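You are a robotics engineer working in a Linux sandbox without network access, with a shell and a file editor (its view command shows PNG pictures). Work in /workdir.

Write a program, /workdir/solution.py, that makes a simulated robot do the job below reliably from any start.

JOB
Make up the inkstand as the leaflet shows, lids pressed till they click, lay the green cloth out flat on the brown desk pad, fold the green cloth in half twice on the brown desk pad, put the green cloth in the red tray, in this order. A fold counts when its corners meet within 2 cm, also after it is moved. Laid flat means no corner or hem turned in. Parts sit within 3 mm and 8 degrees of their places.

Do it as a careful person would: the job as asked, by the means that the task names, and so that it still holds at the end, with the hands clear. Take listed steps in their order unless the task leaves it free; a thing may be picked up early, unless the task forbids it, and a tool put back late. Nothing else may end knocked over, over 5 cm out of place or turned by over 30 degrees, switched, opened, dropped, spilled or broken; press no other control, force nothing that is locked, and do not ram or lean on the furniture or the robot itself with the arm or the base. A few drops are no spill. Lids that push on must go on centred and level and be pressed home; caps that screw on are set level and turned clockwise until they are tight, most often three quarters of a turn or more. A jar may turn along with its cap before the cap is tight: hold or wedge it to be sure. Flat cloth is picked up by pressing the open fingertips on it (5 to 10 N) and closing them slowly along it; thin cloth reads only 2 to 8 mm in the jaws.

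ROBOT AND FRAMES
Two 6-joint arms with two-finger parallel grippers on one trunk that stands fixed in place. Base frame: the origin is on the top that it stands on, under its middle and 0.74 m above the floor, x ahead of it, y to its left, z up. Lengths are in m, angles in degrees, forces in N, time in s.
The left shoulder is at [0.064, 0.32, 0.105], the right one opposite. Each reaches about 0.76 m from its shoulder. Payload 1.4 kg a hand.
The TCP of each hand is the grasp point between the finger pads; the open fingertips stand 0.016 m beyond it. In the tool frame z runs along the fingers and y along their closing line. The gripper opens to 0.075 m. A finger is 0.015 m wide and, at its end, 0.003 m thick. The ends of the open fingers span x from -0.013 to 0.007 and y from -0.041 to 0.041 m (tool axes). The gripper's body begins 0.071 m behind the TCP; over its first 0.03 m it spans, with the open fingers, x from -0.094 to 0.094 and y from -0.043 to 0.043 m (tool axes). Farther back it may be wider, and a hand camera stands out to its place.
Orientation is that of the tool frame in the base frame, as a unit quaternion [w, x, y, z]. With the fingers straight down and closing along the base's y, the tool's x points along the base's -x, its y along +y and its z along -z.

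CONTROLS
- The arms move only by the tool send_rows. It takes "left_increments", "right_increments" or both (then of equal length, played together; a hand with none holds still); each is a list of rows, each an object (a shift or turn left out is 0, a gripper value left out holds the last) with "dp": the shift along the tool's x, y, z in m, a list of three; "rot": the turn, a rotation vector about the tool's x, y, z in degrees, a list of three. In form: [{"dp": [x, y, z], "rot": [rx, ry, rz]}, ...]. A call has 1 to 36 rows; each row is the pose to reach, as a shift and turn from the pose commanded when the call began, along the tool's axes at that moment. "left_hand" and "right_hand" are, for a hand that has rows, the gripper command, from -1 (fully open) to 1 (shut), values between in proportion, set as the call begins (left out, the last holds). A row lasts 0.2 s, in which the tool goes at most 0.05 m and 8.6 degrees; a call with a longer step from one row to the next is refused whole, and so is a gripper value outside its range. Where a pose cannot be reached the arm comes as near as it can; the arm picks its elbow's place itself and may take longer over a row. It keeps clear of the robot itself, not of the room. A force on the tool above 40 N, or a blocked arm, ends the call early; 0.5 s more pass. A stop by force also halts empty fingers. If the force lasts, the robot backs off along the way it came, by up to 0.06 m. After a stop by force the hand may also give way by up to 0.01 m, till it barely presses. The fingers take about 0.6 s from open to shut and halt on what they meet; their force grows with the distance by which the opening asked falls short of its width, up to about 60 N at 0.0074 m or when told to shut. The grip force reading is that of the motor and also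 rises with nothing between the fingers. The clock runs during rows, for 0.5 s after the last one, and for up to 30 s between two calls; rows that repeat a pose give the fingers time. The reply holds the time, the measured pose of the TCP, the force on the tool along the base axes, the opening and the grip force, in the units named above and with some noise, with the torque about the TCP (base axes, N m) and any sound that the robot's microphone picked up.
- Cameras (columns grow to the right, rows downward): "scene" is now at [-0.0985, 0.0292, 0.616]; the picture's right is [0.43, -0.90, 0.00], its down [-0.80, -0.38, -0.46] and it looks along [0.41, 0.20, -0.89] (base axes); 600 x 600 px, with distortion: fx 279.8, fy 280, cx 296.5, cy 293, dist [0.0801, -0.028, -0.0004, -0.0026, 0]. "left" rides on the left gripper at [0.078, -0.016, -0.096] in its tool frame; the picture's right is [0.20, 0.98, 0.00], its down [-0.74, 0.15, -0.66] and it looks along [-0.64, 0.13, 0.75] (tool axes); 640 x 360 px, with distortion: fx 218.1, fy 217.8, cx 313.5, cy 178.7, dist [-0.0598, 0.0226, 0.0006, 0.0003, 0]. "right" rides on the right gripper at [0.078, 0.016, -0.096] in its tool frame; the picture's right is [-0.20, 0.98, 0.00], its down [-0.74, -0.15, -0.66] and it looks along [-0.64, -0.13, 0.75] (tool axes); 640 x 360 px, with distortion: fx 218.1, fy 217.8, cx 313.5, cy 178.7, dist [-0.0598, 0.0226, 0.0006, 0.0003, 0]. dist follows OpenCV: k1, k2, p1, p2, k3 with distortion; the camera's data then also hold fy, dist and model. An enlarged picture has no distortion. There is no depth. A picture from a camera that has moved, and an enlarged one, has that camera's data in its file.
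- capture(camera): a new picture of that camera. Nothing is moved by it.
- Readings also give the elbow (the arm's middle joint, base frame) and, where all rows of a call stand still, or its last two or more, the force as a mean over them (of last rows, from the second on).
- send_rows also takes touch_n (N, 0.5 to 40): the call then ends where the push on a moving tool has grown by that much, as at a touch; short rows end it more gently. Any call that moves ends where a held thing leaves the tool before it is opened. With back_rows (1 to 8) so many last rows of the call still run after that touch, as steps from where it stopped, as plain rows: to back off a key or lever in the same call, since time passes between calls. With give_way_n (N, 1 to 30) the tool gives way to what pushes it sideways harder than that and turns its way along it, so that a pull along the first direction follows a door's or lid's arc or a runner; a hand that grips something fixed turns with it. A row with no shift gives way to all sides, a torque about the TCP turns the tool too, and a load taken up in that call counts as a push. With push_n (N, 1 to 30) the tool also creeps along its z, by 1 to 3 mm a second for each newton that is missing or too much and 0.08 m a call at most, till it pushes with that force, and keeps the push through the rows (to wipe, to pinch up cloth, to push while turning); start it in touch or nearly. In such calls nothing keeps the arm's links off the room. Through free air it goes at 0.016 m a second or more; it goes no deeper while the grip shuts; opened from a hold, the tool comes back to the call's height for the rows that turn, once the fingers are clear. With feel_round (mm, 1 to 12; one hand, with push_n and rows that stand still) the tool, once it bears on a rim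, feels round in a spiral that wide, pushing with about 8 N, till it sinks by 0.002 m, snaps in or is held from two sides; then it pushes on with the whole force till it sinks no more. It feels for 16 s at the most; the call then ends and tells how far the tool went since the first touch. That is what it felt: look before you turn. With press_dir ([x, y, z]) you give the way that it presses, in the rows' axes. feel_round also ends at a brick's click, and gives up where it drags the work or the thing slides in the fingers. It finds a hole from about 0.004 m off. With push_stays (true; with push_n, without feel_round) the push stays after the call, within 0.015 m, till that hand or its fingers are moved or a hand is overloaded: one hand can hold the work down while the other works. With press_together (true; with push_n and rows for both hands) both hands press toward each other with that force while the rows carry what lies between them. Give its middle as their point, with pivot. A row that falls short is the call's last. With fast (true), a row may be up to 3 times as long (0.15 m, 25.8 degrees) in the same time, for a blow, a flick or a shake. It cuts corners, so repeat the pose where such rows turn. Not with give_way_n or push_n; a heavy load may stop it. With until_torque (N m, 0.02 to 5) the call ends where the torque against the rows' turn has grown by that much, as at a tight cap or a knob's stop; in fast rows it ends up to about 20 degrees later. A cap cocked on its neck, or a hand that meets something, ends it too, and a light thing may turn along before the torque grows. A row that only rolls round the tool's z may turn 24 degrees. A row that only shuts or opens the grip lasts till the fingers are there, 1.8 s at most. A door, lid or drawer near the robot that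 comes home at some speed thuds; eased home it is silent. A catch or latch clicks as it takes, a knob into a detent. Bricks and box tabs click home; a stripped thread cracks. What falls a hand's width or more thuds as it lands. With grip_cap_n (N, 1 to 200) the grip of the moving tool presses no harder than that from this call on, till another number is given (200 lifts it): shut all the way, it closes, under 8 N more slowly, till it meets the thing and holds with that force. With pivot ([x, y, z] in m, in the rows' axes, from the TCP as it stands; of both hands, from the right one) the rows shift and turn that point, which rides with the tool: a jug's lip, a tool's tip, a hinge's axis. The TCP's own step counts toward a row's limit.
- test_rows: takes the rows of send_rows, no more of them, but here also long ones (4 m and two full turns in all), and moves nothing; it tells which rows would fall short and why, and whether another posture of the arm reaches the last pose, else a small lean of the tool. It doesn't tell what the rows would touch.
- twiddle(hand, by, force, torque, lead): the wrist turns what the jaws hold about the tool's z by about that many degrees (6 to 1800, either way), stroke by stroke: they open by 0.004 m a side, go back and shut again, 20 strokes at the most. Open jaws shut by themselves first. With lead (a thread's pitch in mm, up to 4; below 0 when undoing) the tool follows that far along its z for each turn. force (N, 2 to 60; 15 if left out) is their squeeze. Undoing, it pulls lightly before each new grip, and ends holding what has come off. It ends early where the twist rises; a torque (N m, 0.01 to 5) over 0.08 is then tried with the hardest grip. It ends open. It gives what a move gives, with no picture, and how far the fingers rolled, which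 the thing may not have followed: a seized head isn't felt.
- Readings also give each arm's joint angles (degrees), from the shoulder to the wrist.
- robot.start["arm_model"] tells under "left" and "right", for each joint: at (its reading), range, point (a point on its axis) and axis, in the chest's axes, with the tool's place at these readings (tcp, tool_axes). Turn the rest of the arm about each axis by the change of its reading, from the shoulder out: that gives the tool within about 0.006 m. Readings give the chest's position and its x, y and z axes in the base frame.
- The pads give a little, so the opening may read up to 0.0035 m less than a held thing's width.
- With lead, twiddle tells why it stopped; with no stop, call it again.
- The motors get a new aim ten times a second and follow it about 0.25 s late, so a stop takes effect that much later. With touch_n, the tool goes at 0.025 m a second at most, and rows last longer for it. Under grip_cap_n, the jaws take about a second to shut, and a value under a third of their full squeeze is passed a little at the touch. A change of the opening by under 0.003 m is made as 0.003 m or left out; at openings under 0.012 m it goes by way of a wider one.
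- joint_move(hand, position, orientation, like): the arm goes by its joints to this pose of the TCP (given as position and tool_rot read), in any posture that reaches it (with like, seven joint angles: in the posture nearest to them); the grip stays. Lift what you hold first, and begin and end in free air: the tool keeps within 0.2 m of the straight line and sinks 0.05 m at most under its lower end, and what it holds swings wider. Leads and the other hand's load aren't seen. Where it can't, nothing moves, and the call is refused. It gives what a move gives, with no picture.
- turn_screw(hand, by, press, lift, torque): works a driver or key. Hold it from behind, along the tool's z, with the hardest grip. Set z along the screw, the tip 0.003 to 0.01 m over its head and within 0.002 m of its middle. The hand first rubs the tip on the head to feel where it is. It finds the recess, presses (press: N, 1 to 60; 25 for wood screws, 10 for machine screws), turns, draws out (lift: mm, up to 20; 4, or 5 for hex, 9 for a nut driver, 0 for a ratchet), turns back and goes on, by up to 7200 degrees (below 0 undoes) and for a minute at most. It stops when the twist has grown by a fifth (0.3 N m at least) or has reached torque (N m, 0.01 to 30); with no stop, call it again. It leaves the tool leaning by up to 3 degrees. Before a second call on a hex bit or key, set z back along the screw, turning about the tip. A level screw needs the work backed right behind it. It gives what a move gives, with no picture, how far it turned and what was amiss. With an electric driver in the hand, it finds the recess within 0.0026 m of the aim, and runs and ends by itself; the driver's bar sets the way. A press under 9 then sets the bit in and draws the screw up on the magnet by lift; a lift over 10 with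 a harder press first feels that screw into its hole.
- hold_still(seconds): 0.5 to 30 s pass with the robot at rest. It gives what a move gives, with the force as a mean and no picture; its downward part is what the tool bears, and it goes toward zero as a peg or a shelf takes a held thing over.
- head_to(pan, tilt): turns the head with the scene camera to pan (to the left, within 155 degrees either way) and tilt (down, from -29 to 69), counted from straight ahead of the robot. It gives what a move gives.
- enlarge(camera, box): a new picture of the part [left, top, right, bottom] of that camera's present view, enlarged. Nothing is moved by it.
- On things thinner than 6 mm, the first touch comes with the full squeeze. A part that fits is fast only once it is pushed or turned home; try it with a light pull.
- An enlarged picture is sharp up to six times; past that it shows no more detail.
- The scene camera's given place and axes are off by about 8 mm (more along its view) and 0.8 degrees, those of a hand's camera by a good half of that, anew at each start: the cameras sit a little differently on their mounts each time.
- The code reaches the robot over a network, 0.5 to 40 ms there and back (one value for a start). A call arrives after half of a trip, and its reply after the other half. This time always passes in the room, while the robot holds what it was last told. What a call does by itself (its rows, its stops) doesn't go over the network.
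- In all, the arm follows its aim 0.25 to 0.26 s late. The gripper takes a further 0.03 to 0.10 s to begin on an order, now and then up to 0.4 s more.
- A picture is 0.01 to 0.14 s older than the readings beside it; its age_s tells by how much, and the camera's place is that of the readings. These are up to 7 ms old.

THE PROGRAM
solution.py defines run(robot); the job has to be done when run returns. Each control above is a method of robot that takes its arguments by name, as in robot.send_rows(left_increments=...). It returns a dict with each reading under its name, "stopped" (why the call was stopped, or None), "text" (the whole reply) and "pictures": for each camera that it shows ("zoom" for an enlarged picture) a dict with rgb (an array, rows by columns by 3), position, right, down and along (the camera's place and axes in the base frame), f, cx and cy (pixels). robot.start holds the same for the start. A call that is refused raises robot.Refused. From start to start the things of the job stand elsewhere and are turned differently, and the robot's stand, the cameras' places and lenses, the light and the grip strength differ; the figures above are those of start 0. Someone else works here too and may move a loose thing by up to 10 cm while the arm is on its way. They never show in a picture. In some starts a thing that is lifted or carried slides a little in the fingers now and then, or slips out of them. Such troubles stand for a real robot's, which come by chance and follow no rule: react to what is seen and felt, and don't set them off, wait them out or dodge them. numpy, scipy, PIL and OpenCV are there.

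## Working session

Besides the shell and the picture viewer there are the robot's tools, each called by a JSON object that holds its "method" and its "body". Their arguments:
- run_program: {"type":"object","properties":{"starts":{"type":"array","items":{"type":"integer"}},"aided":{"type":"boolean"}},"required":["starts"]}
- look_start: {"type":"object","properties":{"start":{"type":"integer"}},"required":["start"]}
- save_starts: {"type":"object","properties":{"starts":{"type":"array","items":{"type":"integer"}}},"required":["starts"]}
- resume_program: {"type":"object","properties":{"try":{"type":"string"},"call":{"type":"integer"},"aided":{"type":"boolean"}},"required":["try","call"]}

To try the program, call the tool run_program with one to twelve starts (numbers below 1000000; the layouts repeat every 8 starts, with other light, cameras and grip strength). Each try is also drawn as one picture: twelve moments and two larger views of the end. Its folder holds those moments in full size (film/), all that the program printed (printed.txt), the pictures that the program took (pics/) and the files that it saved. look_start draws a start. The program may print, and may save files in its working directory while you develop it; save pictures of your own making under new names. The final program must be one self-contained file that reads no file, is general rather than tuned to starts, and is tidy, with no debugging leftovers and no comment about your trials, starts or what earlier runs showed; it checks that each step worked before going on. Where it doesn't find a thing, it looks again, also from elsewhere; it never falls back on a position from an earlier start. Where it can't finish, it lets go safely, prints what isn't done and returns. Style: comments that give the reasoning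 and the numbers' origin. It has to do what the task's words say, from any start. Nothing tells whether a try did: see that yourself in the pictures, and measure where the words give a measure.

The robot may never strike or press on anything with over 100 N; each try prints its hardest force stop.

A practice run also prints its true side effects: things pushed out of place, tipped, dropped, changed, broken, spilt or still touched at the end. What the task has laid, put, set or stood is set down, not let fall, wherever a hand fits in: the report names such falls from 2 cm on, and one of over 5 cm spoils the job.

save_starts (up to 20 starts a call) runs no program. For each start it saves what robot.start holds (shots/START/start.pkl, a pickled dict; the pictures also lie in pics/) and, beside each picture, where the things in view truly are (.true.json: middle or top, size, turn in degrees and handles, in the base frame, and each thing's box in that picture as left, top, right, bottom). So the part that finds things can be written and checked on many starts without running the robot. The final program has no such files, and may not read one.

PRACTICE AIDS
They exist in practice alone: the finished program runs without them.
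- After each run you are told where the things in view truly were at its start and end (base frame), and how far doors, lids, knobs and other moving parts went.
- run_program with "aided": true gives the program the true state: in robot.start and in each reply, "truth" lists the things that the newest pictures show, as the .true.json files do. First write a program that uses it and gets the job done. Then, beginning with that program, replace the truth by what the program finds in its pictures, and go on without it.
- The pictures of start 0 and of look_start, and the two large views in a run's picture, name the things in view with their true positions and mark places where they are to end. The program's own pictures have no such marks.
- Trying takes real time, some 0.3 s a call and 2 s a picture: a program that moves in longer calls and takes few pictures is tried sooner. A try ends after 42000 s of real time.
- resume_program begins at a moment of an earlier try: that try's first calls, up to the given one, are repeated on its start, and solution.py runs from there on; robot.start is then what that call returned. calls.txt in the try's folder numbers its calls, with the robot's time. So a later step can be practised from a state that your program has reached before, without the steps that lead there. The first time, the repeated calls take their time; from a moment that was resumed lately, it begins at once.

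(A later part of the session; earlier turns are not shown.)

```bash
cd /workdir && ls src tools && wc -l src/*.py && cat src/n_cloth.py
```

```text
src:
a_geo.py
b_see.py
c_rig.py
d_cal.py
dbg.py
exp.py
exp_cal.txt
exp_cloth.txt
exp_fold2.txt
exp_ink.txt
exp_release.txt
exp_trial.txt
f_ink.py
g_ink.py
m_cloth.py
n_cloth.py
old_n_cloth.txt
p_fold.py
x_tmp.py

tools:
b.sh
ba.py
base_geo.py
basefits.pkl
common.py
d.sh
ds.py
dsl.py
kin0.py
l.sh
last.sh
lib.py
mont.py
replay.py
shape.py
t.py
tips.py
truecam.py
  228 src/a_geo.py
  274 src/b_see.py
  343 src/c_rig.py
  107 src/d_cal.py
   97 src/dbg.py
   12 src/exp.py
  119 src/f_ink.py
  323 src/g_ink.py
  120 src/m_cloth.py
  156 src/n_cloth.py
   11 src/p_fold.py
   17 src/x_tmp.py
 1807 total


# --------------------------------------------------------- handling cloth

def sole(R):
    """From the TCP to the middle of the line on which the ends of the fingers bear."""
    return R @ [np.interp(-R[2, 0], [-0.09, 0.09], [HEEL, TOE]), 0, TIP]


def standing(point, R):
    return np.asarray(point, float) - sole(R), R


def compromise(wishes, before):
    """Turns (rotation vectors) away from the wished poses that give the arms room, and the poses then.

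    wishes gives each arm's (point, R); the turns are kept small and near to those before.
    """
    idle = [arm.other.posture for arm in wishes if arm.other not in wishes]

    @functools.lru_cache(None)
    def posture(arm, *vector):
        return Posture(arm, standing(wishes[arm][0], turn(vector) @ wishes[arm][1]))

    def postures(x):
        return [posture(arm, *vector) for arm, vector in zip(wishes, x.reshape(-1, 3))]

    def misfit(x):
        both = postures(x)
        room = np.concatenate([each.room for each in both] + [[Posture.apart(*both, *idle)]])
        return np.r_[x / 40, (x - before) / 60, np.logaddexp(0, 5 * (0.8 - room))]

    x, rng = descend(misfit, before), np.random.default_rng(0)
    for _ in range(12):
        if misfit(x)[2 * len(x):].max() > 1:  # caught in a corner
            x = min(x, descend(misfit, before + rng.normal(0, 15, len(x))), key=lambda x: length(misfit(x)))
    if misfit(x)[2 * len(x):].max() > 1.3: LOG('tight', [w[0] for w in wishes.values()], x.round(), np.argmax(misfit(x)[2 * len(x):]), 'room %.2f' % (0.8 - np.log(np.expm1(min(300, misfit(x)[2 * len(x):].max()))) / 5))
    return x, [each.pose for each in postures(x)]


def carry(rig, routes, step=0.025, **options):
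    """Lead the fingertips along routes of (x, y, z, yaw), leaning no more than the arms need."""
    routes = {arm: np.array([[*arm.spot, arm.yaw], *route], float) for arm, route in routes.items()}
    counts = np.max([length(np.diff(route, axis=0) / [0.04, 0.04, 0.04, 20]) for route in routes.values()], 0)
    fine = [np.concatenate([np.linspace(a, b, int(n) + 2)[1:] for a, b, n in zip(route, route[1:], counts)])
            for route in routes.values()]
    turns = np.concatenate([turn_of(arm.goal[1] @ down(arm.yaw, arm.pitch).T) for arm in routes])
    stations = []
    for points in zip(*fine):
        turns, poses = compromise({arm: (p[:3], down(p[3], arm.pitch)) for arm, p in zip(routes, points)}, turns)
        stations.append(poses)
    for arm, route in routes.items():
        arm.yaw = route[-1, 3]
    return rig.travel(dict(zip(routes, zip(*stations))), step, free=False, **options)


def carry_between(rig, way, **options):
    """Lead both hands as one through stations of (x, y, z, span, turn): their middle, distance and turn from y."""
    now = wrap(heading(rig.left.spot - rig.right.spot) - 90)
    return carry(rig, {arm: [[*([x, y] + k * span / 2 * toward(turned + 90)), z, arm.yaw + turned - now]
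                             for x, y, z, span, turned in way]
                       for arm, k in ((rig.left, 1), (rig.right, -1))}, **options)


def shift(rig, moves, step=0.012, **options):
    return carry(rig, {arm: [[*(arm.spot + move), arm.yaw]] for arm, move in moves.items()}, step, **options)


def lift_off(rig, arms):
    shift(rig, {arm: 0.05 * UP for arm in arms}, 0.02)


def step_aside(rig, arms=None):
    for arm in arms or (rig.right, rig.left):
        if length(arm.tips - ASIDE[arm.side][0]) > 0.01:
            arm.go(*arm.lean(*ASIDE[arm.side]))


class Stance:
    """A way for a hand to stand with its fingertips on two places of the cloth."""

    def __init__(self, arm, cost, outer, inner, yaw, pitch):
        self.arm, self.outer, self.inner, self.yaw, self.pitch = arm, outer, inner, yaw, pitch
        self.spot, self.opening = (outer + inner) / 2, round(length(outer - inner) - 0.003, 3)
        self.posture = Posture(arm, standing(at(self.spot, -0.003), down(yaw, pitch)), self.opening)
        self.cost = cost + (pitch / 60) ** 2 + 4 * max(0, 1 - self.posture.room.min())


def stances(arm, pinches, turned=0.0):
    """The ways to make one of these pinches (cost, outer, inner), the best first.

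    The wrist rolls 118 degrees either way; it must also allow for the turn that is to follow.
    """
    found = []
    for cost, outer, inner in pinches:
        out = arm.outward(inner)
        for yaw in out + wrap(heading(outer - inner) + np.array([90, -90]) - out):
            if abs(yaw - out) < 115:
                twist = max(0, abs(yaw + turned - arm.outward([0.3, 0.2 - MIRROR[arm.side] * 0.1])) - 105)
                found += [Stance(arm, cost + (twist / 30) ** 2, outer, inner, yaw, pitch) for pitch in range(-36, 55, 6)]
    return sorted((stance for stance in found if stance.cost < 2.5), key=lambda stance: stance.cost)


def pair_up(lefts, rights):
    """The best two stances that leave each other room, and their cost."""
    best = (np.inf, ())
    for a in lefts:
        for b in rights:
            if a.cost + b.cost < best[0] and a.posture.apart(b.posture) >= 1:
                best = (a.cost + b.cost, (a, b))
    return best


def alight(rig, chosen, force, high=0.04):
    """Bring the open fingertips down on the cloth and leave them pressing."""
    if not chosen:
        raise Trouble('the hands cannot get at the cloth')
    wishes = {stance.arm: (at(stance.spot, high), stance.posture.pose[1]) for stance in chosen}
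    for stance in chosen:
        arm = stance.arm
        arm.yaw, arm.pitch, arm.opening = stance.yaw, stance.pitch, stance.opening
        arm.inner = np.sign(toward(arm.yaw + 90) @ (stance.inner - stance.outer))
        LOG('stance', arm.side, stance.spot, 'cost %.2f yaw %.0f pitch %.0f' % (stance.cost, stance.yaw, stance.pitch))
    for arm, pose in zip(wishes, compromise(wishes, np.zeros(3 * len(wishes)))[1]):
        arm.go(*pose, opening=arm.opening)
    rig.travel({arm: [standing(at(point, z), R) for z in (0.025, 0.007)] for arm, (point, R) in wishes.items()}, 0.015)
    for arm in wishes:
        press(arm, force)


def work_fingers(rig, arms, opening, meet):
    """Open or shut pressing fingers; meet 1 keeps the inner one still, 0 their middle.

    They go in steps of 7 mm, because a lower layer of cloth only follows fingers that are slow.
    """
    starts = {arm: (*arm.goal, arm.opening) for arm in arms}
    steps = int(np.ceil(max(abs(arm.opening - opening) for arm in arms) / 0.007))
    for share in np.arange(1, steps + 1) / steps:
        closed = {arm: share * (start[2] - opening) for arm, start in starts.items()}
        rig.play({arm: [(p + meet * arm.inner * R[:, 1] * closed[arm] / 2, R)] for arm, (p, R, _) in starts.items()},
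                 {arm: start[2] - closed[arm] for arm, start in starts.items()}, rest=0, grip_cap_n=40)


def gather(rig, arms, meet, shut=0.0):
    """Shut the pressing fingers on a ridge of cloth and raise it a little."""
    work_fingers(rig, arms, 0.012, meet)
    rig.play({arm: [arm.goal] * 3 for arm in arms}, {arm: shut for arm in arms}, rest=0)
    LOG('shut', [arm.width for arm in arms])
    rig.travel({arm: [(arm.goal[0] + 0.012 * UP, arm.goal[1])] for arm in arms}, 0.006)
    if min(arm.width for arm in arms) < EMPTY:
        raise Trouble('the fingers have missed the cloth')


def let_go(rig, arms, opening=0.04):
    rig.play({arm: [arm.goal] * 3 for arm in arms}, {arm: opening for arm in arms}, rest=0)
    lift_off(rig, arms)
```

```bash
cd /workdir && cat src/c_rig.py
```

```text
# ------------------------------------------------------------------- arms

FULL_OPENING = 0.076  # m of opening for a gripper command of -1; the jaws stop at 0.075
TIP = 0.016           # the fingertips stand this far beyond the TCP
TOE, HEEL = 0.006, -0.008  # the flat end of a finger along the tool's x, felt by pressing it down aslant
# Each start has its own errors. The arm: six joint offsets and the sag of three joints (degrees)
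# and a shift of the whole (m). A camera: turn (degrees) and shift (m) on its mount, and its lens.
ARM_SD = [1.2, 1.0, 1.0, 3.0, 3.0, 3.0, 0.7, 1.2, 1.2, 0.012, 0.012, 0.006]
HAND_CAMERA_SD = [0.5] * 3 + [0.006] * 3 + [0.006] * 3
HEAD_CAMERA_SD = [0.9] * 3 + [0.010] * 3 + [0.006] * 3
PLAY_SD = [0.08, 0.08, 0.08, 0.2, 0.2, 0.2]  # degrees; backlash, different after every move
TIPS = np.array([0.004, 0.0, TIP])  # the point between the very ends of the fingers
POLE = np.r_[[[0, 0, 0.02, 0.055]], chain([0, 0, 0.06, 0.036], [-0.16, 0, 0.58, 0.036], 16)]  # bears the head


def over(tips, R):
    """The pose that puts the fingertips at this point."""
    return np.asarray(tips, float) - R @ TIPS, R


def between(a, b, share):
    return a[0] + (b[0] - a[0]) * share, a[1] @ turn(turn_of(a[1].T @ b[1]) * share)


def rows_for(a, b, step):
    """Rows needed between two poses; 7 degrees a row stay under the limit of 8.6."""
    return max(1, int(np.ceil(max(length(b[0] - a[0]) / step, length(turn_of(a[1].T @ b[1])) / 7))))


def true_joints(q, errors):
    """Joint angles as they truly are, from those read. A joint sags as its load reaches out."""
    upper, fore, hand = np.radians([q[1], q[1] + q[2] - ELBOW_STRAIGHT, q[1] + q[2] + q[3]])
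    hand_out = np.sin(hand) * np.sin(np.radians(q[4]))
    fore_out = np.sin(fore) - 1 + 0.3 * hand_out
    sag = errors[6:9] * [np.sin(upper) - 0.3 + 0.7 * fore_out, fore_out, hand_out]
    return q + errors[:6] + np.r_[0, sag, 0, 0]


class Posture:
    """An arm in some pose, and its room to each limit: 1 or more is comfortable, at 0 it is met.

    The robot keeps clear of itself by its readings, so that part is judged by them too.
    """

    def __init__(self, arm, pose, opening=None):
        self.pose, read = pose, arm.as_read(pose)
        shape = hand_balls(arm.side, arm.opening if opening is None else opening)
        hand, (upper, fore) = carried(shape, pose), link_balls(arm.side, *read)
        self.balls = np.concatenate([hand, *link_balls(arm.side, *pose)])
        self.as_read = np.r_[carried(shape, read), upper, fore]
        q, short = inverse(arm.side, *read), length(arm.truly(read)[0] - pose[0])
        joints = np.r_[np.minimum(q - RANGES[:, 0], RANGES[:, 1] - q), q[2] - ELBOW_STRAIGHT - 10 - 1000 * short]
        bulky, laden = hand[hand[:, 3] > 0.015], np.r_[hand, carried(arm.load, pose)]
        things = min([gap(laden, balls) for balls in arm.rig.obstacles.values()] + [(bulky[:, 2] - bulky[:, 3]).min()])
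        self.room = np.r_[joints / 8, gap(self.as_read[:len(shape)], np.r_[upper, POLE]) / 0.015, things / 0.01]

    def apart(self, other):
        """Room to the other arm; test_rows objects once the balls are within 25 mm."""
        return min(gap(self.balls, other.balls) / 0.015, gap(self.as_read, other.as_read) / 0.03)


class Arm:
    """One arm. All poses that go in and out are true ones; only aim and read are the motors'."""

    def __init__(self, rig, side):
        self.rig, self.side = rig, side
        start = rig.robot.start
        self.take_readings(start)
        self.aim, self.opening = self.read, self.width
        self.load = np.zeros((0, 4))  # balls that fill what it holds, in the tool's axes
        self.yaw = self.pitch = 0.0   # how it last stood on the cloth
        model, camera = start['arm_model'][side], View(start['pictures'][side])
        R = Rotation.from_matrix(np.array(model['tool_axes']).T).as_matrix()
        self.mount = (R.T @ (camera.p - self.read[0]), R.T @ camera.R)
        self.lens = camera.moved(*self.mount)  # the whole picture, in the tool's axes
        self.unknowns = [side + ' arm', side + ' camera']
        rig.model.add(self.unknowns[0], 0.0, ARM_SD)
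        rig.model.add(self.unknowns[1], 0.0, HAND_CAMERA_SD)

    def take_readings(self, reply):
        w, x, y, z = reply[self.side + '_tool_rot']
        self.read = (np.array(reply[self.side + '_position'], float), Rotation.from_quat([x, y, z, w]).as_matrix())
        self.width = reply[self.side + '_width']
        self.force = np.array(reply[self.side + '_ft_force'], float)

    def truly(self, pose):
        errors = self.rig.model[self.unknowns[0]]
        p, R = forward(self.side, true_joints(inverse(self.side, *pose), errors))
        return p + errors[9:], R

    def as_read(self, pose):
        errors = self.rig.model[self.unknowns[0]]
        wanted = inverse(self.side, pose[0] - errors[9:], pose[1])
        q = wanted
        for _ in range(3):
            q = q + wanted - true_joints(q, errors)
        return forward(self.side, q)

    @property
    def pose(self):
        return self.truly(self.read)

    @property
    def goal(self):
        return self.truly(self.aim)

    @property
    def tips(self):
        p, R = self.pose
        return p + R @ TIPS

    @property
    def spot(self):
        p, R = self.goal
        return p + sole(R)

    @property
    def other(self):
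        return self.rig.right if self is self.rig.left else self.rig.left

    def outward(self, point):
        return heading(np.asarray(point)[:2] - FOOT[self.side][:2])

    @property
    def posture(self):
        return Posture(self, self.goal)

    def ease(self, pose, other=None, opening=None):
        posture = Posture(self, pose, opening)
        return min(posture.room.min(), posture.apart(other) if other else np.inf)

    def lean(self, tips, yaw, pitch=0):
        """The pose for the fingertips at this point that leans in or out no more than it must."""
        out = self.outward(tips)
        wanted = down(np.clip(wrap(yaw - out), -105, 105), pitch)
        tried = []
        for tilt in sorted(range(-60, 101, 3), key=abs):
            pose = over(tips, rot('z', out) @ rot('y', -tilt) @ wanted)
            tried.append((self.ease(pose), pose))
            if tried[-1][0] >= 1:
                break
        return max(tried, key=lambda option: option[0])[1]

    def raised(self, pose, rise):
        """A pose this much higher. The wrist cannot keep the fingers down up there, so they may lean out."""
        tips, out = pose[0] + pose[1] @ TIPS + rise * UP, self.outward(pose[0])
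        for tilt in range(0, 60, 2):
            high = over(tips, rot('z', out) @ rot('y', -tilt) @ rot('z', -out) @ pose[1])
            if inverse(self.side, *self.as_read(high))[3] < RANGES[3, 1] - 4:
                break
        return high

    def line(self, p, R=None, step=0.03, start=None):
        start = start or self.goal
        end = (np.asarray(p, float), start[1] if R is None else R)
        n = rows_for(start, end, step)
        return [between(start, end, k / n) for k in range(1, n + 1)]

    def sweep(self, p, R, step=0.035, start=None):
        """Poses on the way along which all joints turn evenly, so that none meets its limit."""
        a, b = (inverse(self.side, *self.as_read(pose)) for pose in (start or self.goal, (np.asarray(p, float), R)))
        n = 2
        while True:
            poses = [forward(self.side, a + (b - a) * k / n) for k in range(n + 1)]
            worst = max(max(length(u[0] - v[0]) / step, length(turn_of(u[1].T @ v[1])) / 7)
                        for u, v in zip(poses, poses[1:]))
            if worst <= 1:
                return [self.truly(pose) for pose in poses[1:]]
            n = max(n + 1, int(n * worst))

    def way(self, p, R, start=None):
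        """A clear way through free air: one sweep, or else two by the shortest of many detours."""
        ends, other = [start or self.goal, (np.asarray(p, float), R)], self.other.posture
        a, b = (inverse(self.side, *self.as_read(pose)) for pose in ends)
        least = min(1.0, *(self.ease(pose, other) for pose in ends)) - 0.15
        lowest = min((p + R @ TIPS)[2] for p, R in ends) - 0.015

        def clear(q):
            pose = self.truly(forward(self.side, q))
            return (pose[0] + pose[1] @ TIPS)[2] > lowest and self.ease(pose, other) > least

        def open_between(a, b):
            return all(map(clear, np.linspace(a, b, 2 + int(np.abs(b - a).max() / 2.5))))

        if open_between(a, b):
            return self.sweep(*ends[1], start=ends[0])
        rng = np.random.default_rng(0)
        detours = a + (b - a) * rng.random((600, 6)) + rng.normal(size=(600, 6)) * np.linspace(5, 45, 600)[:, None]
        for q in sorted(detours, key=lambda q: length(q - a) + length(q - b)):
            if (RANGES[:, 0] < q).all() and (q < RANGES[:, 1]).all() and open_between(q, a) and open_between(q, b):
                first = self.sweep(*self.truly(forward(self.side, q)), start=ends[0])
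                return first + self.sweep(*ends[1], start=first[-1])
        raise Trouble('the %s arm finds no clear way' % self.side)

    def go(self, p, R, **options):
        return self.follow(self.way(p, R), **options)

    def follow(self, poses, opening=None, **options):
        return self.rig.play({self: poses}, {} if opening is None else {self: opening}, **options)

    def move(self, p, R=None, step=0.03, **options):
        return self.follow(self.line(p, R, step), **options)

    def swing(self, p, R, **options):
        return self.follow(self.sweep(p, R), **options)

    def grip(self, opening, rows=3, **options):
        return self.follow([self.goal] * rows, opening, rest=0, **options)

    def camera(self, view, x):
        """The view as it truly is, given x: the errors of arm and camera and the joints' play."""
        p, R = forward(self.side, true_joints(view.joints, x[:12]) + x[21:27])
        p = p + x[9:12]
        seen = view.moved(p + R @ (self.mount[0] + x[15:18]), R @ turn(x[12:15]) @ self.mount[1], x[18:21])
        seen.tool = (p, R)
        return seen

    def from_tool(self, view, x=None):
        """The view in the tool's axes."""
        x = self.rig.model[self.unknowns[1]] if x is None else x
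        return view.moved(self.mount[0] + x[3:6], turn(x[:3]) @ self.mount[1], x[6:9])

    def look(self, points=None, border=10):
        """A picture from the hand; with points (in the tool's axes), enlarged around them."""
        view = self.rig.shoot(self.side, self.from_tool(self.lens), points, border)
        return self.adopt(view)

    def adopt(self, view):
        R = view.R @ self.mount[1].T
        view.joints, view.width = inverse(self.side, view.p - R @ self.mount[0], R), self.width
        return self.camera(view, np.r_[self.rig.model.belief(self.unknowns)[0], np.zeros(6)])

    def fingers_in(self, view, grow=0.002):
        """An image that is 1 where the gripper hides the view (hulls measured in its pictures)."""
        mask, local = np.zeros(view.rgb.shape[:2], np.float32), self.from_tool(view)
        finger = np.array([[0.007, 0, 0.017], [0.007, 0.004, 0.017], [0.0, 0, 0.017], [0.009, 0.008, -0.006],
                           [0.009, 0.027, -0.052], [0.009, 0, -0.052], [-0.035, 0, -0.045], [-0.08, 0, -0.07],
                           [-0.03, 0.03, -0.08], [-0.015, 0, -0.012]])
        hulls = [(finger + [0, view.width / 2, 0]) * [1, s, 1] for s in (-1, 1)]
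        hulls.append(np.array([[x, y, z] for y in (-0.07, 0.07) for x, z in ((-0.095, -0.066), (0.0, -0.11))]))
        for hull in hulls:
            corners = cv2.convexHull(np.round(np.clip(local.project(hull), -9999, 9999)).astype(np.int32))
            cv2.fillConvexPoly(mask, corners, 1.0)
            cv2.polylines(mask, [corners], True, 1.0, 1 + int(2 * grow * view.f[0] / 0.12))
        return mask


class Rig:
    """The robot, with a model of the errors of its arms and cameras that it fits as it looks."""

    def __init__(self, robot):
        self.robot, self.model, self.obstacles, self.clicked = robot, Estimate(), {}, False
        self.model.add('head camera', 0.0, HEAD_CAMERA_SD)
        self.left, self.right = Arm(self, 'left'), Arm(self, 'right')
        self.head = View(robot.start['pictures']['scene'])

    def play(self, paths, openings=None, rest=2, free=True, **options):
        """Move the arms along their lists of poses, together; returns the last reply.

        rest rows let the lagging arms arrive. free says that the move ends touching nothing.
        """
        n = max(len(path) for path in paths.values()) + rest
        paths = {arm: [arm.as_read(pose) for pose in path] for arm, path in paths.items()}
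        paths = {arm: path + path[-1:] * (n - len(path)) for arm, path in paths.items()}
        for arm, opening in (openings or {}).items():
            arm.opening = opening
            options[arm.side + '_hand'] = float(np.clip(1 - 2 * opening / FULL_OPENING, -1, 1))
        done = 0
        while done < n:
            # A call takes 36 rows, and a turn is told without ambiguity up to half a circle.
            count = 1
            while done + count < n and count < 36 and all(
                    length(turn_of(arm.aim[1].T @ path[done + count][1])) < 165 for arm, path in paths.items()):
                count += 1
            rows = {arm.side + '_increments': [{'dp': (arm.aim[1].T @ (p - arm.aim[0])).tolist(),
                                                'rot': turn_of(arm.aim[1].T @ R).tolist()}
                                               for p, R in path[done:done + count]] for arm, path in paths.items()}
            reply = self.robot.send_rows(**rows, **options)
            done += count
            reply['cut'] = bool(reply['stopped']) or 'out of reach' in reply['text']
            self.clicked |= any(sound in line for line in reply['text'].splitlines() if line.startswith('heard')
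                                for sound in ('snap', 'click'))
            for arm in (self.left, self.right):
                arm.take_readings(reply)
            for arm, path in paths.items():
                arm.aim = path[done - 1]
                # Stops and pushes shift the commanded pose unseen; at rest it is the pose read.
                astray = length(arm.aim[0] - arm.read[0]) > 0.002 or length(turn_of(arm.aim[1].T @ arm.read[1])) > 0.8
                if reply['cut'] or 'push_n' in options or (free and rest and done == n and astray):
                    arm.aim = arm.read
            if reply['cut']:
                raise Trouble(reply['stopped'] or 'a pose was out of reach')
        return reply

    def travel(self, stations, step=0.025, **options):
        """Take the arms through their lists of poses, reaching each station at the same moment."""
        paths = {arm: [arm.goal] for arm in stations}
        for poses in zip(*stations.values()):
            n = max(rows_for(path[-1], pose, step) for path, pose in zip(paths.values(), poses))
            for path, pose in zip(paths.values(), poses):
                path += [between(path[-1], pose, k / n) for k in range(1, n + 1)]
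        return self.play({arm: path[1:] for arm, path in paths.items()}, **options)

    def shoot(self, camera, whole, points, border):
        if points is None:
            return View(self.robot.capture(camera=camera)['pictures'][camera])
        uv = whole.project(points).reshape(-1, 2)
        low, high = np.clip(uv.min(0) - border, 0, whole.size), np.clip(uv.max(0) + border, 0, whole.size)
        half = whole.size / 2 * max(((high - low) / whole.size).max(), 1 / 6)  # sharp up to six times
        middle = np.clip((low + high) / 2, half, whole.size - half)
        box = np.round(np.r_[middle - half, middle + half]).astype(int).tolist()
        return View(self.robot.enlarge(camera=camera, box=box)['pictures']['zoom'])

    def turn_head(self, pan, tilt):
        self.robot.head_to(pan=pan, tilt=tilt)
        self.head = self.shoot('scene', self.head, None, 0)

    def head_camera(self, view, x):
        p, R = view.given
        return view.moved(p + R @ x[3:6], R @ turn(x[:3]), x[6:9])

    def look(self, points=None, border=6):
        """A picture from the head; with points, enlarged around them."""
        return self.adopt(self.shoot('scene', self.adopt(self.head), points, border))

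    def adopt(self, view):
        view.given = (view.p, view.R)
        return self.head_camera(view, self.model['head camera'])




def push(arm, poses, force, opening=None, **options):
    return arm.follow(poses, opening, rest=0, push_n=force, press_dir=(arm.aim[1].T @ -UP).tolist(), **options)


def press(arm, force, rows=4):
    """Creep down until the hand bears with this force; it goes on pressing afterwards."""
    for _ in range(6):
        before = arm.tips[2]
        push(arm, [arm.goal] * rows, force)
        if before - arm.tips[2] < 0.0015:
            return
```

```bash
cd /workdir && cat src/exp.py src/dbg.py src/p_fold.py src/exp_fold2.txt src/m_cloth.py; cat tools/b.sh tools/d.sh tools/l.sh
```

```text
def main(robot):
    rig, _ = RESUME(robot, '/workdir/runs/041_start0/mark_strip.pkl'); L, R = rig.left, rig.right
    for off in (0, -3, -6, -9, -12, -15, 3, 6):
        rig.look(); c0 = CORNERS(); a, b = c0[0, :2], c0[1, :2]; along = unit(b - a); b = b + 0.003 * along
        alight(rig, stances(L, list(pinches_at_middle(a + along * off / 1000, b + along * off / 1000, 0.014, 0.062))[:1])[:1], 7, 0.025)
        D = lambda: (rig.look(), ((CORNERS() - c0)[[0, 3, 1, 2], :2] @ along * 1000).round())[1]
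        work_fingers(rig, [L], 0.019, 0); d = D(); ws = []
        for o, cap in ((0.013, 10), (0.0, 10), (0.0, 25)):
            rig.play({L: [L.goal] * 3}, {L: o}, rest=0, grip_cap_n=cap); ws.append(L.width)
        LOG('off', off, 'len %.3f' % length(b - a), 'lower at %.0f' % ((c0[2] + c0[3] - c0[0] - c0[1])[:2] @ along * 500 - 1.5), d, ws, D()); HAND(L, 'h')
        work_fingers(rig, [L], 0.062, 0); shift(rig, {L: 0.025 * UP})
    step_aside(rig); PATCH(rig, 'end')
# ---- development only
import time, pickle, os, sys
from PIL import Image
np.set_printoptions(precision=4, suppress=True, linewidth=220, legacy='1.25')
_n = [0]; _log = open('log.txt', 'a'); _T0 = time.time(); _calls = [0]; _t = [0.0]; TRUTH = {}
def LOG(*a):
    print('[%d %.0fs]' % (_calls[0], _t[0]), *a, file=_log, flush=True)
def SAVE(name, im):
    _n[0] += 1
    Image.fromarray(np.clip(im, 0, 255).astype(np.uint8)).save('d%03d_%s.jpg' % (_n[0], name.split(' ')[0]), quality=88)
    return _n[0]
def DRAW(v, Es, sc=1):
    im = cv2.resize(np.clip(v.rgb if hasattr(v, 'rgb') else v, 0, 255).astype(np.uint8), None, fx=sc, fy=sc, interpolation=cv2.INTER_CUBIC)
    for E, col in zip(Es, [(0, 255, 0), (255, 0, 255), (0, 255, 255), (0, 0, 255)] * 9):
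        for q in np.asarray(E).reshape(-1, 2):
            cv2.circle(im, tuple(int(round(t)) for t in np.clip((q + 0.5) * sc - 0.5, -9, 9999)), 1, col, -1)
    return im
def DEBUG_FIT(name, fit):
    uv = fit.outline(fit.x)[:, 0]
    im = DRAW(fit.view, [uv[fit.found], uv[~fit.found]])
    im[cv2.Canny((fit.hidden * 255).astype(np.uint8), 50, 100) > 0] = (0, 0, 255)
    k = SAVE(name, im)
    LOG('fit', k, name, 'n', fit.count, 'share %.2f surprise %.1f rms %.2f' % (fit.share, fit.surprise, fit.misfit(fit.x).std() if fit.count else 0))
class Spy:
    def __init__(s, robot):
        s._r = robot; s.start = robot.start; s.Refused = robot.Refused; s.note(robot.start)
    def note(s, r):
        T = r.get('truth') or []
        if isinstance(T, dict): T = T.get('things', [])
        for n in set(t['name'] for t in T): TRUTH[n] = [t for t in T if t['name'] == n]
    def __getattr__(s, k):
        def f(**kw):
            r = getattr(s._r, k)(**kw); _calls[0] += 1; _t[0] = r.get('t', _t[0]); s.note(r)
            if k not in ('capture', 'enlarge'):
                extra = [l for l in r['text'].split('\n') if not l.startswith(('left_', 'right_', 'chest', 'head', 't:', 'left joints allow', 'right joints allow', 'stops so far'))]
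                if extra: LOG('   >>', k, extra)
            return r
        return f
def CLOTH(tag=''):
    for t in TRUTH.get('green cloth', []):
        LOG('CLOTH', tag, t.get('own_corners'), t.get('lies_open'), t.get('top_z'), {k: t[k] for k in t if k not in ('name', 'centre', 'corners', 'top_z', 'own_corners', 'lies_open', 'box')})
def MARK(rig, tag, **extra):
    m = rig.model
    pickle.dump(dict(model=(m.slots, m.x, m.prior, m.sd, m.cov), arms=[(a.aim, a.opening, a.mount, a.lens.__dict__) for a in (rig.left, rig.right)], head=rig.head.__dict__, start=rig.robot.start, calls=_calls[0], extra=extra, state=[{k: getattr(a, k) for k in ('yaw', 'pitch', 'inner') if hasattr(a, k)} for a in (rig.left, rig.right)], more={k: v for k, v in rig.__dict__.items() if k not in ('robot', 'model', 'left', 'right', 'head')}), open('mark_%s.pkl' % tag, 'wb'))
    LOG('MARK', tag)
def RESUME(robot, path):
    d = pickle.load(open(path, 'rb')); robot = Spy(robot); robot.start = d['start']; rig = Rig(robot); m = rig.model
    m.slots, m.x, m.prior, m.sd, m.cov = d['model']; rig.head.__dict__ = d['head']; _calls[0] = d['calls']
    r = robot.hold_still(seconds=0.5)
    for a, s in zip((rig.left, rig.right), d['arms']):
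        a.aim, a.opening, a.mount, a.lens.__dict__ = s; a.take_readings(r)
    for a, s in zip((rig.left, rig.right), d.get('state', ())): a.__dict__.update(s)
    rig.__dict__.update(d.get('more', {}))
    return rig, d['extra']
PADBOX = at(np.array([[0, 0], [0.45, 0], [0.45, 0.42], [0.1, 0.42]]), 0.0)
def SHOT(rig, tag, z=0.0):
    v = rig.look(np.r_[PADBOX, at(np.array([[0.25, 0.15]]), z)]); SAVE(tag, v.rgb); CLOTH(tag); return v
def CORNERS():
    return np.array(TRUTH['green cloth'][0]['own_corners'])
def TEST(arm, poses):
    rows = [{'dp': (arm.aim[1].T @ (p - arm.aim[0])).tolist(), 'rot': turn_of(arm.aim[1].T @ R).tolist()} for p, R in map(arm.as_read, poses)]
    return arm.rig.robot._r.test_rows(**{arm.side + '_increments': rows})['text']
def PATCH(rig, tag, marks=(), z=0.002):
    P = Patch(rig, z); SHOWP(P, tag, marks); return P
def SHOWP(P, tag, marks=()):
    im = CLOTH_PLAN.picture(P.view, 0.002)[0]
    pts = [CLOTH_PLAN.pixel(P.rim[::3]), CLOTH_PLAN.pixel(CORNERS()) if TRUTH else []]
    im = DRAW(im * (170 / np.percentile(im[..., 0], 70)), pts)
    for q in pts[1]: cv2.circle(im, tuple(int(t) for t in q), 4, (255, 0, 255), 1)
    for m in marks: cv2.circle(im, tuple(int(t) for t in CLOTH_PLAN.pixel(np.asarray(m))), 6, (0, 255, 255), 2)
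    k = SAVE(tag, im[::-1, ::-1][30:480, 70:620]); CLOTH('%d %s area %.2f' % (k, tag, P.area / CLOTH_SIDE ** 2))
    pickle.dump((P.rim, P.view.__dict__, CORNERS() if TRUTH else None), open('patch%03d.pkl' % k, 'wb')) if 0 else None
HB = np.array([[0.38, 0.38, 0], [0.38, -0.05, 0.32], [0.38, 0.38, 0.32], [0.38, -0.05, 0.]])
def SEE(rig, tag, B=None):
    v = rig.look(HB if B is None else B); CLOTH(tag); SAVE(tag, DRAW(v, [[], v.project(CORNERS())] if TRUTH else [])[80:520]); return v
def NEAR(rig, tag, p, r=0.05):
    v = rig.look(np.asarray(p) + r * unit(AROUND), 0); SAVE(tag, cv2.resize(v.rgb, (300, 300), interpolation=cv2.INTER_AREA) * 1.2); return v
def HAND(arm, tag):
    v = arm.look(TIPS + 0.04 * unit(AROUND), 0); SAVE(tag, cv2.resize(v.rgb[:, 140:500], (300, 300), interpolation=cv2.INTER_AREA) * 1.2); return v
TN = {'inkwell': 'inkwell', 'lid': 'inkwell lid', 'socket': 'pen socket', 'shaker': 'sand shaker', 'pen': 'desk pen'}
def ERR(part, where):
    c = placed([0, 0, part.height / 2], where); ts = TRUTH.get(TN[part.kind])
    if not ts: return ''
    t = min(ts, key=lambda t: length(t['centre'] - c))
    return 'err %s tilt %s' % (((c - t['centre']) * 1000).round(1), t.get('tilt')) + (' yaw %.1f' % wrap(where[2] - t['yaw'], 90) if part.kind == 'inkwell' else '')
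def TRUE(part, seat=False):
    ts = TRUTH.get(TN[part.kind])
    if not ts: return ''
    if not seat: return [(t['centre'], t.get('tilt')) for t in ts]
    b = TRUTH['inkstand base'][0]
    cs = [placed([k * part.slot, 0, part.home + part.height / 2], [*b['centre'][:2], b['yaw']]) for k in (1, -1)]
    t, c = min(((t, cs[0]) for t in ts), key=lambda u: length(u[0]['centre'] - u[1]))
    return 'off %s tilt %s' % (((t['centre'] - c) * 1000).round(), t.get('tilt'))
def run(robot):
    import traceback
    try: main(robot)
    except Exception as e: LOG('FAILED', repr(e), [(f.name, f.lineno) for f in traceback.extract_tb(e.__traceback__)][1:])


# ---------------------------------------------------------- folding cloth

def pinches_at_middle(a, b, inset, width):
    """Pinches along the edge from a to b, at its middle; the cloth lies to the left of it."""
    inward = toward(heading(b - a) + 90)
    for askew in (0, -8, 8, -16, 16):
        half = toward(heading(b - a) + askew) * width / 2
        spot = (a + b) / 2 + (inset + 0.7 * abs(half @ inward)) * inward
        yield (askew / 16) ** 2, spot + half, spot - half
def main(robot):
    rig, _ = RESUME(robot, '/workdir/runs/041_start0/mark_strip.pkl'); L, R = rig.left, rig.right
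    P = PATCH(rig, 'strip'); q = P.quadrangle(); along = unit(q[3] - q[2])
    cost, chosen = pair_up(stances(L, pinches_at_middle(q[2], q[3], 0.014, 0.062), 75), stances(R, pinches_at_middle(q[0], q[1], 0.012, 0.062), 75))
    alight(rig, chosen, 7); rig.look(); c0 = CORNERS()
    D = lambda: (rig.look(), ((CORNERS() - c0)[[0, 3, 1, 2], :2] @ along * 1000).round())[1]
    work_fingers(rig, [L, R], 0.019, 0); LOG(D(), L.width, R.width)
    gather(rig, [L, R], 0, 0.002); LOG(D(), L.width, R.width); HAND(L, 'h')
    span, m = length(L.spot - R.spot), (L.spot + R.spot) / 2
    carry_between(rig, [(m[0], m[1], 0.08, span, -75)]); LOG(D(), L.width, R.width); SEE(rig, 'up')
    carry_between(rig, [(0.33, 0.16, 0.16, span, -60), (0.40, 0.15, 0.16, span, -10), (0.48, 0.14, 0.16, span, 0)]); SEE(rig, 'hang')
    carry_between(rig, [(x, 0.14, z, span, 0) for x, z in [(0.48, 0.06), (0.43, 0.025), (0.25, 0.02), (0.22, 0.008)]]); SEE(rig, 'down'); LOG(L.width, R.width)
    MARK(rig, 'down')
    let_go(rig, [L, R], 0.06); step_aside(rig); PATCH(rig, 'end'); NEAR(rig, 'n', [0.27, 0.14, 0], 0.12); MARK(rig, 'end')


# ------------------------------------------------------------------ cloth

CLOTH_SIDE = 0.31
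CLOTH_PLAN = Plan((-0.08, -0.36), (0.50, 0.52), 0.001)
FOOT_PLATE = np.concatenate([chain([x, 0.205, 0, 0.012], [x, 0.395, 0, 0.012], 12) for x in (0.035, 0.06, 0.082)])
AROUND = np.array([[x, y, z] for x in (-1, 0, 1) for y in (-1, 0, 1) for z in (-1, 0, 1) if x or y or z], float)
GATHER = 0.05
EMPTY = 0.0005
STRIDE = 0.002  # between the points of an outline of the cloth
ASIDE = {'left': ([0.30, 0.47, 0.20], 35.0), 'right': ([0.36, -0.22, 0.16], 15.0)}


def cloth_in(rig, view, z):
    """The cells of the plan that show cloth in a picture from the head.

    In any light, green is 1.26 times as high against red on grey things as on the pad, and 2 times
    on the cloth. Its sheen is grey, so grey counts where nothing but the pad could be in view.
    """
    uv = view.project(at(CLOTH_PLAN.xy, z))
    rgb, seen = sample(blur(view.rgb, 1.0), uv) + 0.1, view.inside(uv)
    robot = np.zeros(view.rgb.shape[:2], np.float32)
    for ball in np.r_[rig.left.posture.balls, rig.right.posture.balls, POLE[:8], FOOT_PLATE]:
        rim = view.project(ball[:3] + (ball[3] + 0.015) * unit(AROUND))
        cv2.fillConvexPoly(robot, cv2.convexHull(np.clip(rim, -9999, 9999).astype(np.int32)), 1.0)
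    pad = rig.model['pad']
    bare = (np.abs((CLOTH_PLAN.xy - pad[:2]) @ rot('z', pad[2])[:2, :2]).max(-1) < PAD_SIDE / 2 - 0.006)
    bare &= seen & (sample(robot, uv) == 0)
    ratio = rgb[..., 1] / rgb[..., 0]
    if bare.any() and np.percentile(ratio[bare], 3) < 0.86:
        rig.pad_colour = np.median(rgb[bare & (ratio < 1.08 * np.percentile(ratio[bare], 3))], 0)
    red, green, _ = rig.pad_colour
    sure = rgb[..., 1] > 1.40 * green / red * rgb[..., 0] + 1.5
    sheen = bare & (ratio > 1.16 * green / red) & (rgb[..., 0] < 0.8 * red)
    mask = ndimage.binary_opening(seen & (sure | sheen), iterations=1)
    return ndimage.binary_fill_holes(largest(ndimage.binary_closing(mask, iterations=2), sure))


class Patch:
    """The cloth as the head sees it, taken to lie at the height z."""

    def __init__(self, rig, z=0.002):
        points = None
        for _ in range(2):
            self.view = rig.look(points, 14)
            self.mask = cloth_in(rig, self.view, z)
            self.area = self.mask.sum() * CLOTH_PLAN.cell ** 2
            if self.area < 0.03 * CLOTH_SIDE ** 2:
                raise Trouble('the cloth is not to be seen')
            points = at(CLOTH_PLAN.xy[self.mask][::37], z)
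        self.middle = CLOTH_PLAN.xy[self.mask].mean(0)
        contour = cv2.findContours(self.mask.astype(np.uint8), cv2.RETR_EXTERNAL, cv2.CHAIN_APPROX_NONE)[0][0]
        rim = ndimage.gaussian_filter1d(CLOTH_PLAN.place(contour[:, 0]), 1.0, axis=0, mode='wrap')
        way = np.r_[0, np.cumsum(length(np.diff(rim, axis=0)))]
        self.rim = np.stack([np.interp(np.arange(0, way[-1], STRIDE), way, part) for part in rim.T], -1)

    def legs(self, reach):
        n = round(reach / STRIDE)
        return np.roll(self.rim, -n, 0) - self.rim, np.roll(self.rim, n, 0) - self.rim

    def angles(self, reach):
        """The inner angle of the outline at each of its points, between legs of this length."""
        ahead, back = (np.degrees(np.arctan2(leg[:, 1], leg[:, 0])) for leg in self.legs(reach))
        return (back - ahead) % 360

    def inward(self, i, reach=0.03):
        return toward(heading(self.legs(reach)[0][i]) + self.angles(reach)[i] / 2)

    def cornerness(self, i):
        """Up to 1 for a true corner lying flat: folds are rounded, and meet a hem at any angle."""
        near, far = self.angles(0.012)[i], self.angles(0.03)[i]
        square = np.exp(-((near - 97) / 22) ** 2 - ((far - 93) / 16) ** 2)
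        return max(square, 0.4 * (near < 90 and far < 90))

    def vertices(self, widest=150):
        angle = (self.angles(0.012) + self.angles(0.03)) / 2
        return np.flatnonzero((angle == ndimage.minimum_filter1d(angle, 17, mode='wrap')) & (angle < widest))

    def within(self, point, depth):
        """The nearest place that lies this far inside the outline."""
        inside = CLOTH_PLAN.xy[ndimage.distance_transform_edt(self.mask) * CLOTH_PLAN.cell >= depth]
        return inside[length(inside - point).argmin()]

    def along_hem(self, i, way, depth=0.009):
        """Places for two fingertips just inside the outline, from its point i on (way: 1 or -1)."""
        outer = self.within(self.rim[i % len(self.rim)], depth)
        ahead = np.roll(self.rim, -i, 0)[::way]
        inner = self.within(ahead[np.argmax(length(ahead - outer) > GATHER)], depth)
        return outer, outer + GATHER * unit(inner - outer)

    def hems(self):
        """Pairs of true corners with a hem running from the first to the second, the surest first."""
        corners = self.vertices(130)
        return sorted(((self.cornerness(i) * self.cornerness(j), i, j) for i in corners for j in corners
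                       if 0.7 < length(self.rim[j] - self.rim[i]) / CLOTH_SIDE < 1.07
                       and 0.82 < (j - i) % len(self.rim) * STRIDE / CLOTH_SIDE < 1.2), reverse=True)

    def quadrangle(self):
        """Corners of the four straight sides that fit the outline: near left, near right, far right, far left."""
        box = cv2.boxPoints(cv2.minAreaRect(self.rim.astype(np.float32))).astype(float)
        out = unit(box - np.roll(box, 1, 0)) + unit(box - np.roll(box, -1, 0))
        corners = box[np.argsort([(heading(v) - 90) % 360 for v in out])]
        for _ in range(3):
            nearest = self.off_sides(corners).argmin(0)
            if np.bincount(nearest, minlength=4).min() < 5:
                break
            lines = [cv2.fitLine(self.rim[nearest == k] * 1000, cv2.DIST_L1, 0, 0.01, 0.01).ravel() for k in range(4)]
            lines = np.array([[-dy, dx, (dy * x - dx * y) / 1000] for dx, dy, x, y in lines], float)
            crossings = np.cross(np.roll(lines, 1, 0), lines)
            corners = crossings[:, :2] / crossings[:, 2:]
        return corners

    def off_sides(self, corners):
        """Distances of the outline's points from each side of a polygon."""
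        sides, ways = np.roll(corners, -1, 0) - corners, self.rim - corners[:, None]
        share = np.clip(np.einsum('kni,ki->kn', ways, sides) / length(sides)[:, None] ** 2, 0, 1)
        return length(ways - share[..., None] * sides[:, None])


#!/bin/bash
cd /workdir/src; cat [a-y]_*.py dbg.py ${1:-exp.py} > ../solution.py; python3 -m py_compile ../solution.py
#!/bin/bash
# montage of the debug pictures of a run: d.sh cols scale [pattern] [run]
d=${4:-$(ls -d /workdir/runs/* | sort | tail -1)}
[ -d $d ] || d=/workdir/runs/$d
rm -f /workdir/pics/m.png; ls $d/d*.jpg >/dev/null 2>&1 && python3 /workdir/tools/mont.py /workdir/pics/m.png $1 $2 $(ls $d/d*.jpg | grep -E "${3:-.}")
echo $d
#!/bin/bash
cut -c1-${W:-150} $1/log.txt | grep -vE "fit.*learn|${2:-XXX}" | sed 's/^\[[0-9]* [0-9]*s\] *//' | tr '\n' '|' | sed 's/|plan/\nplan/g; s/  */ /g; s/ share / /g; s/ surprise / /g; s/ rms / /g'; echo
```

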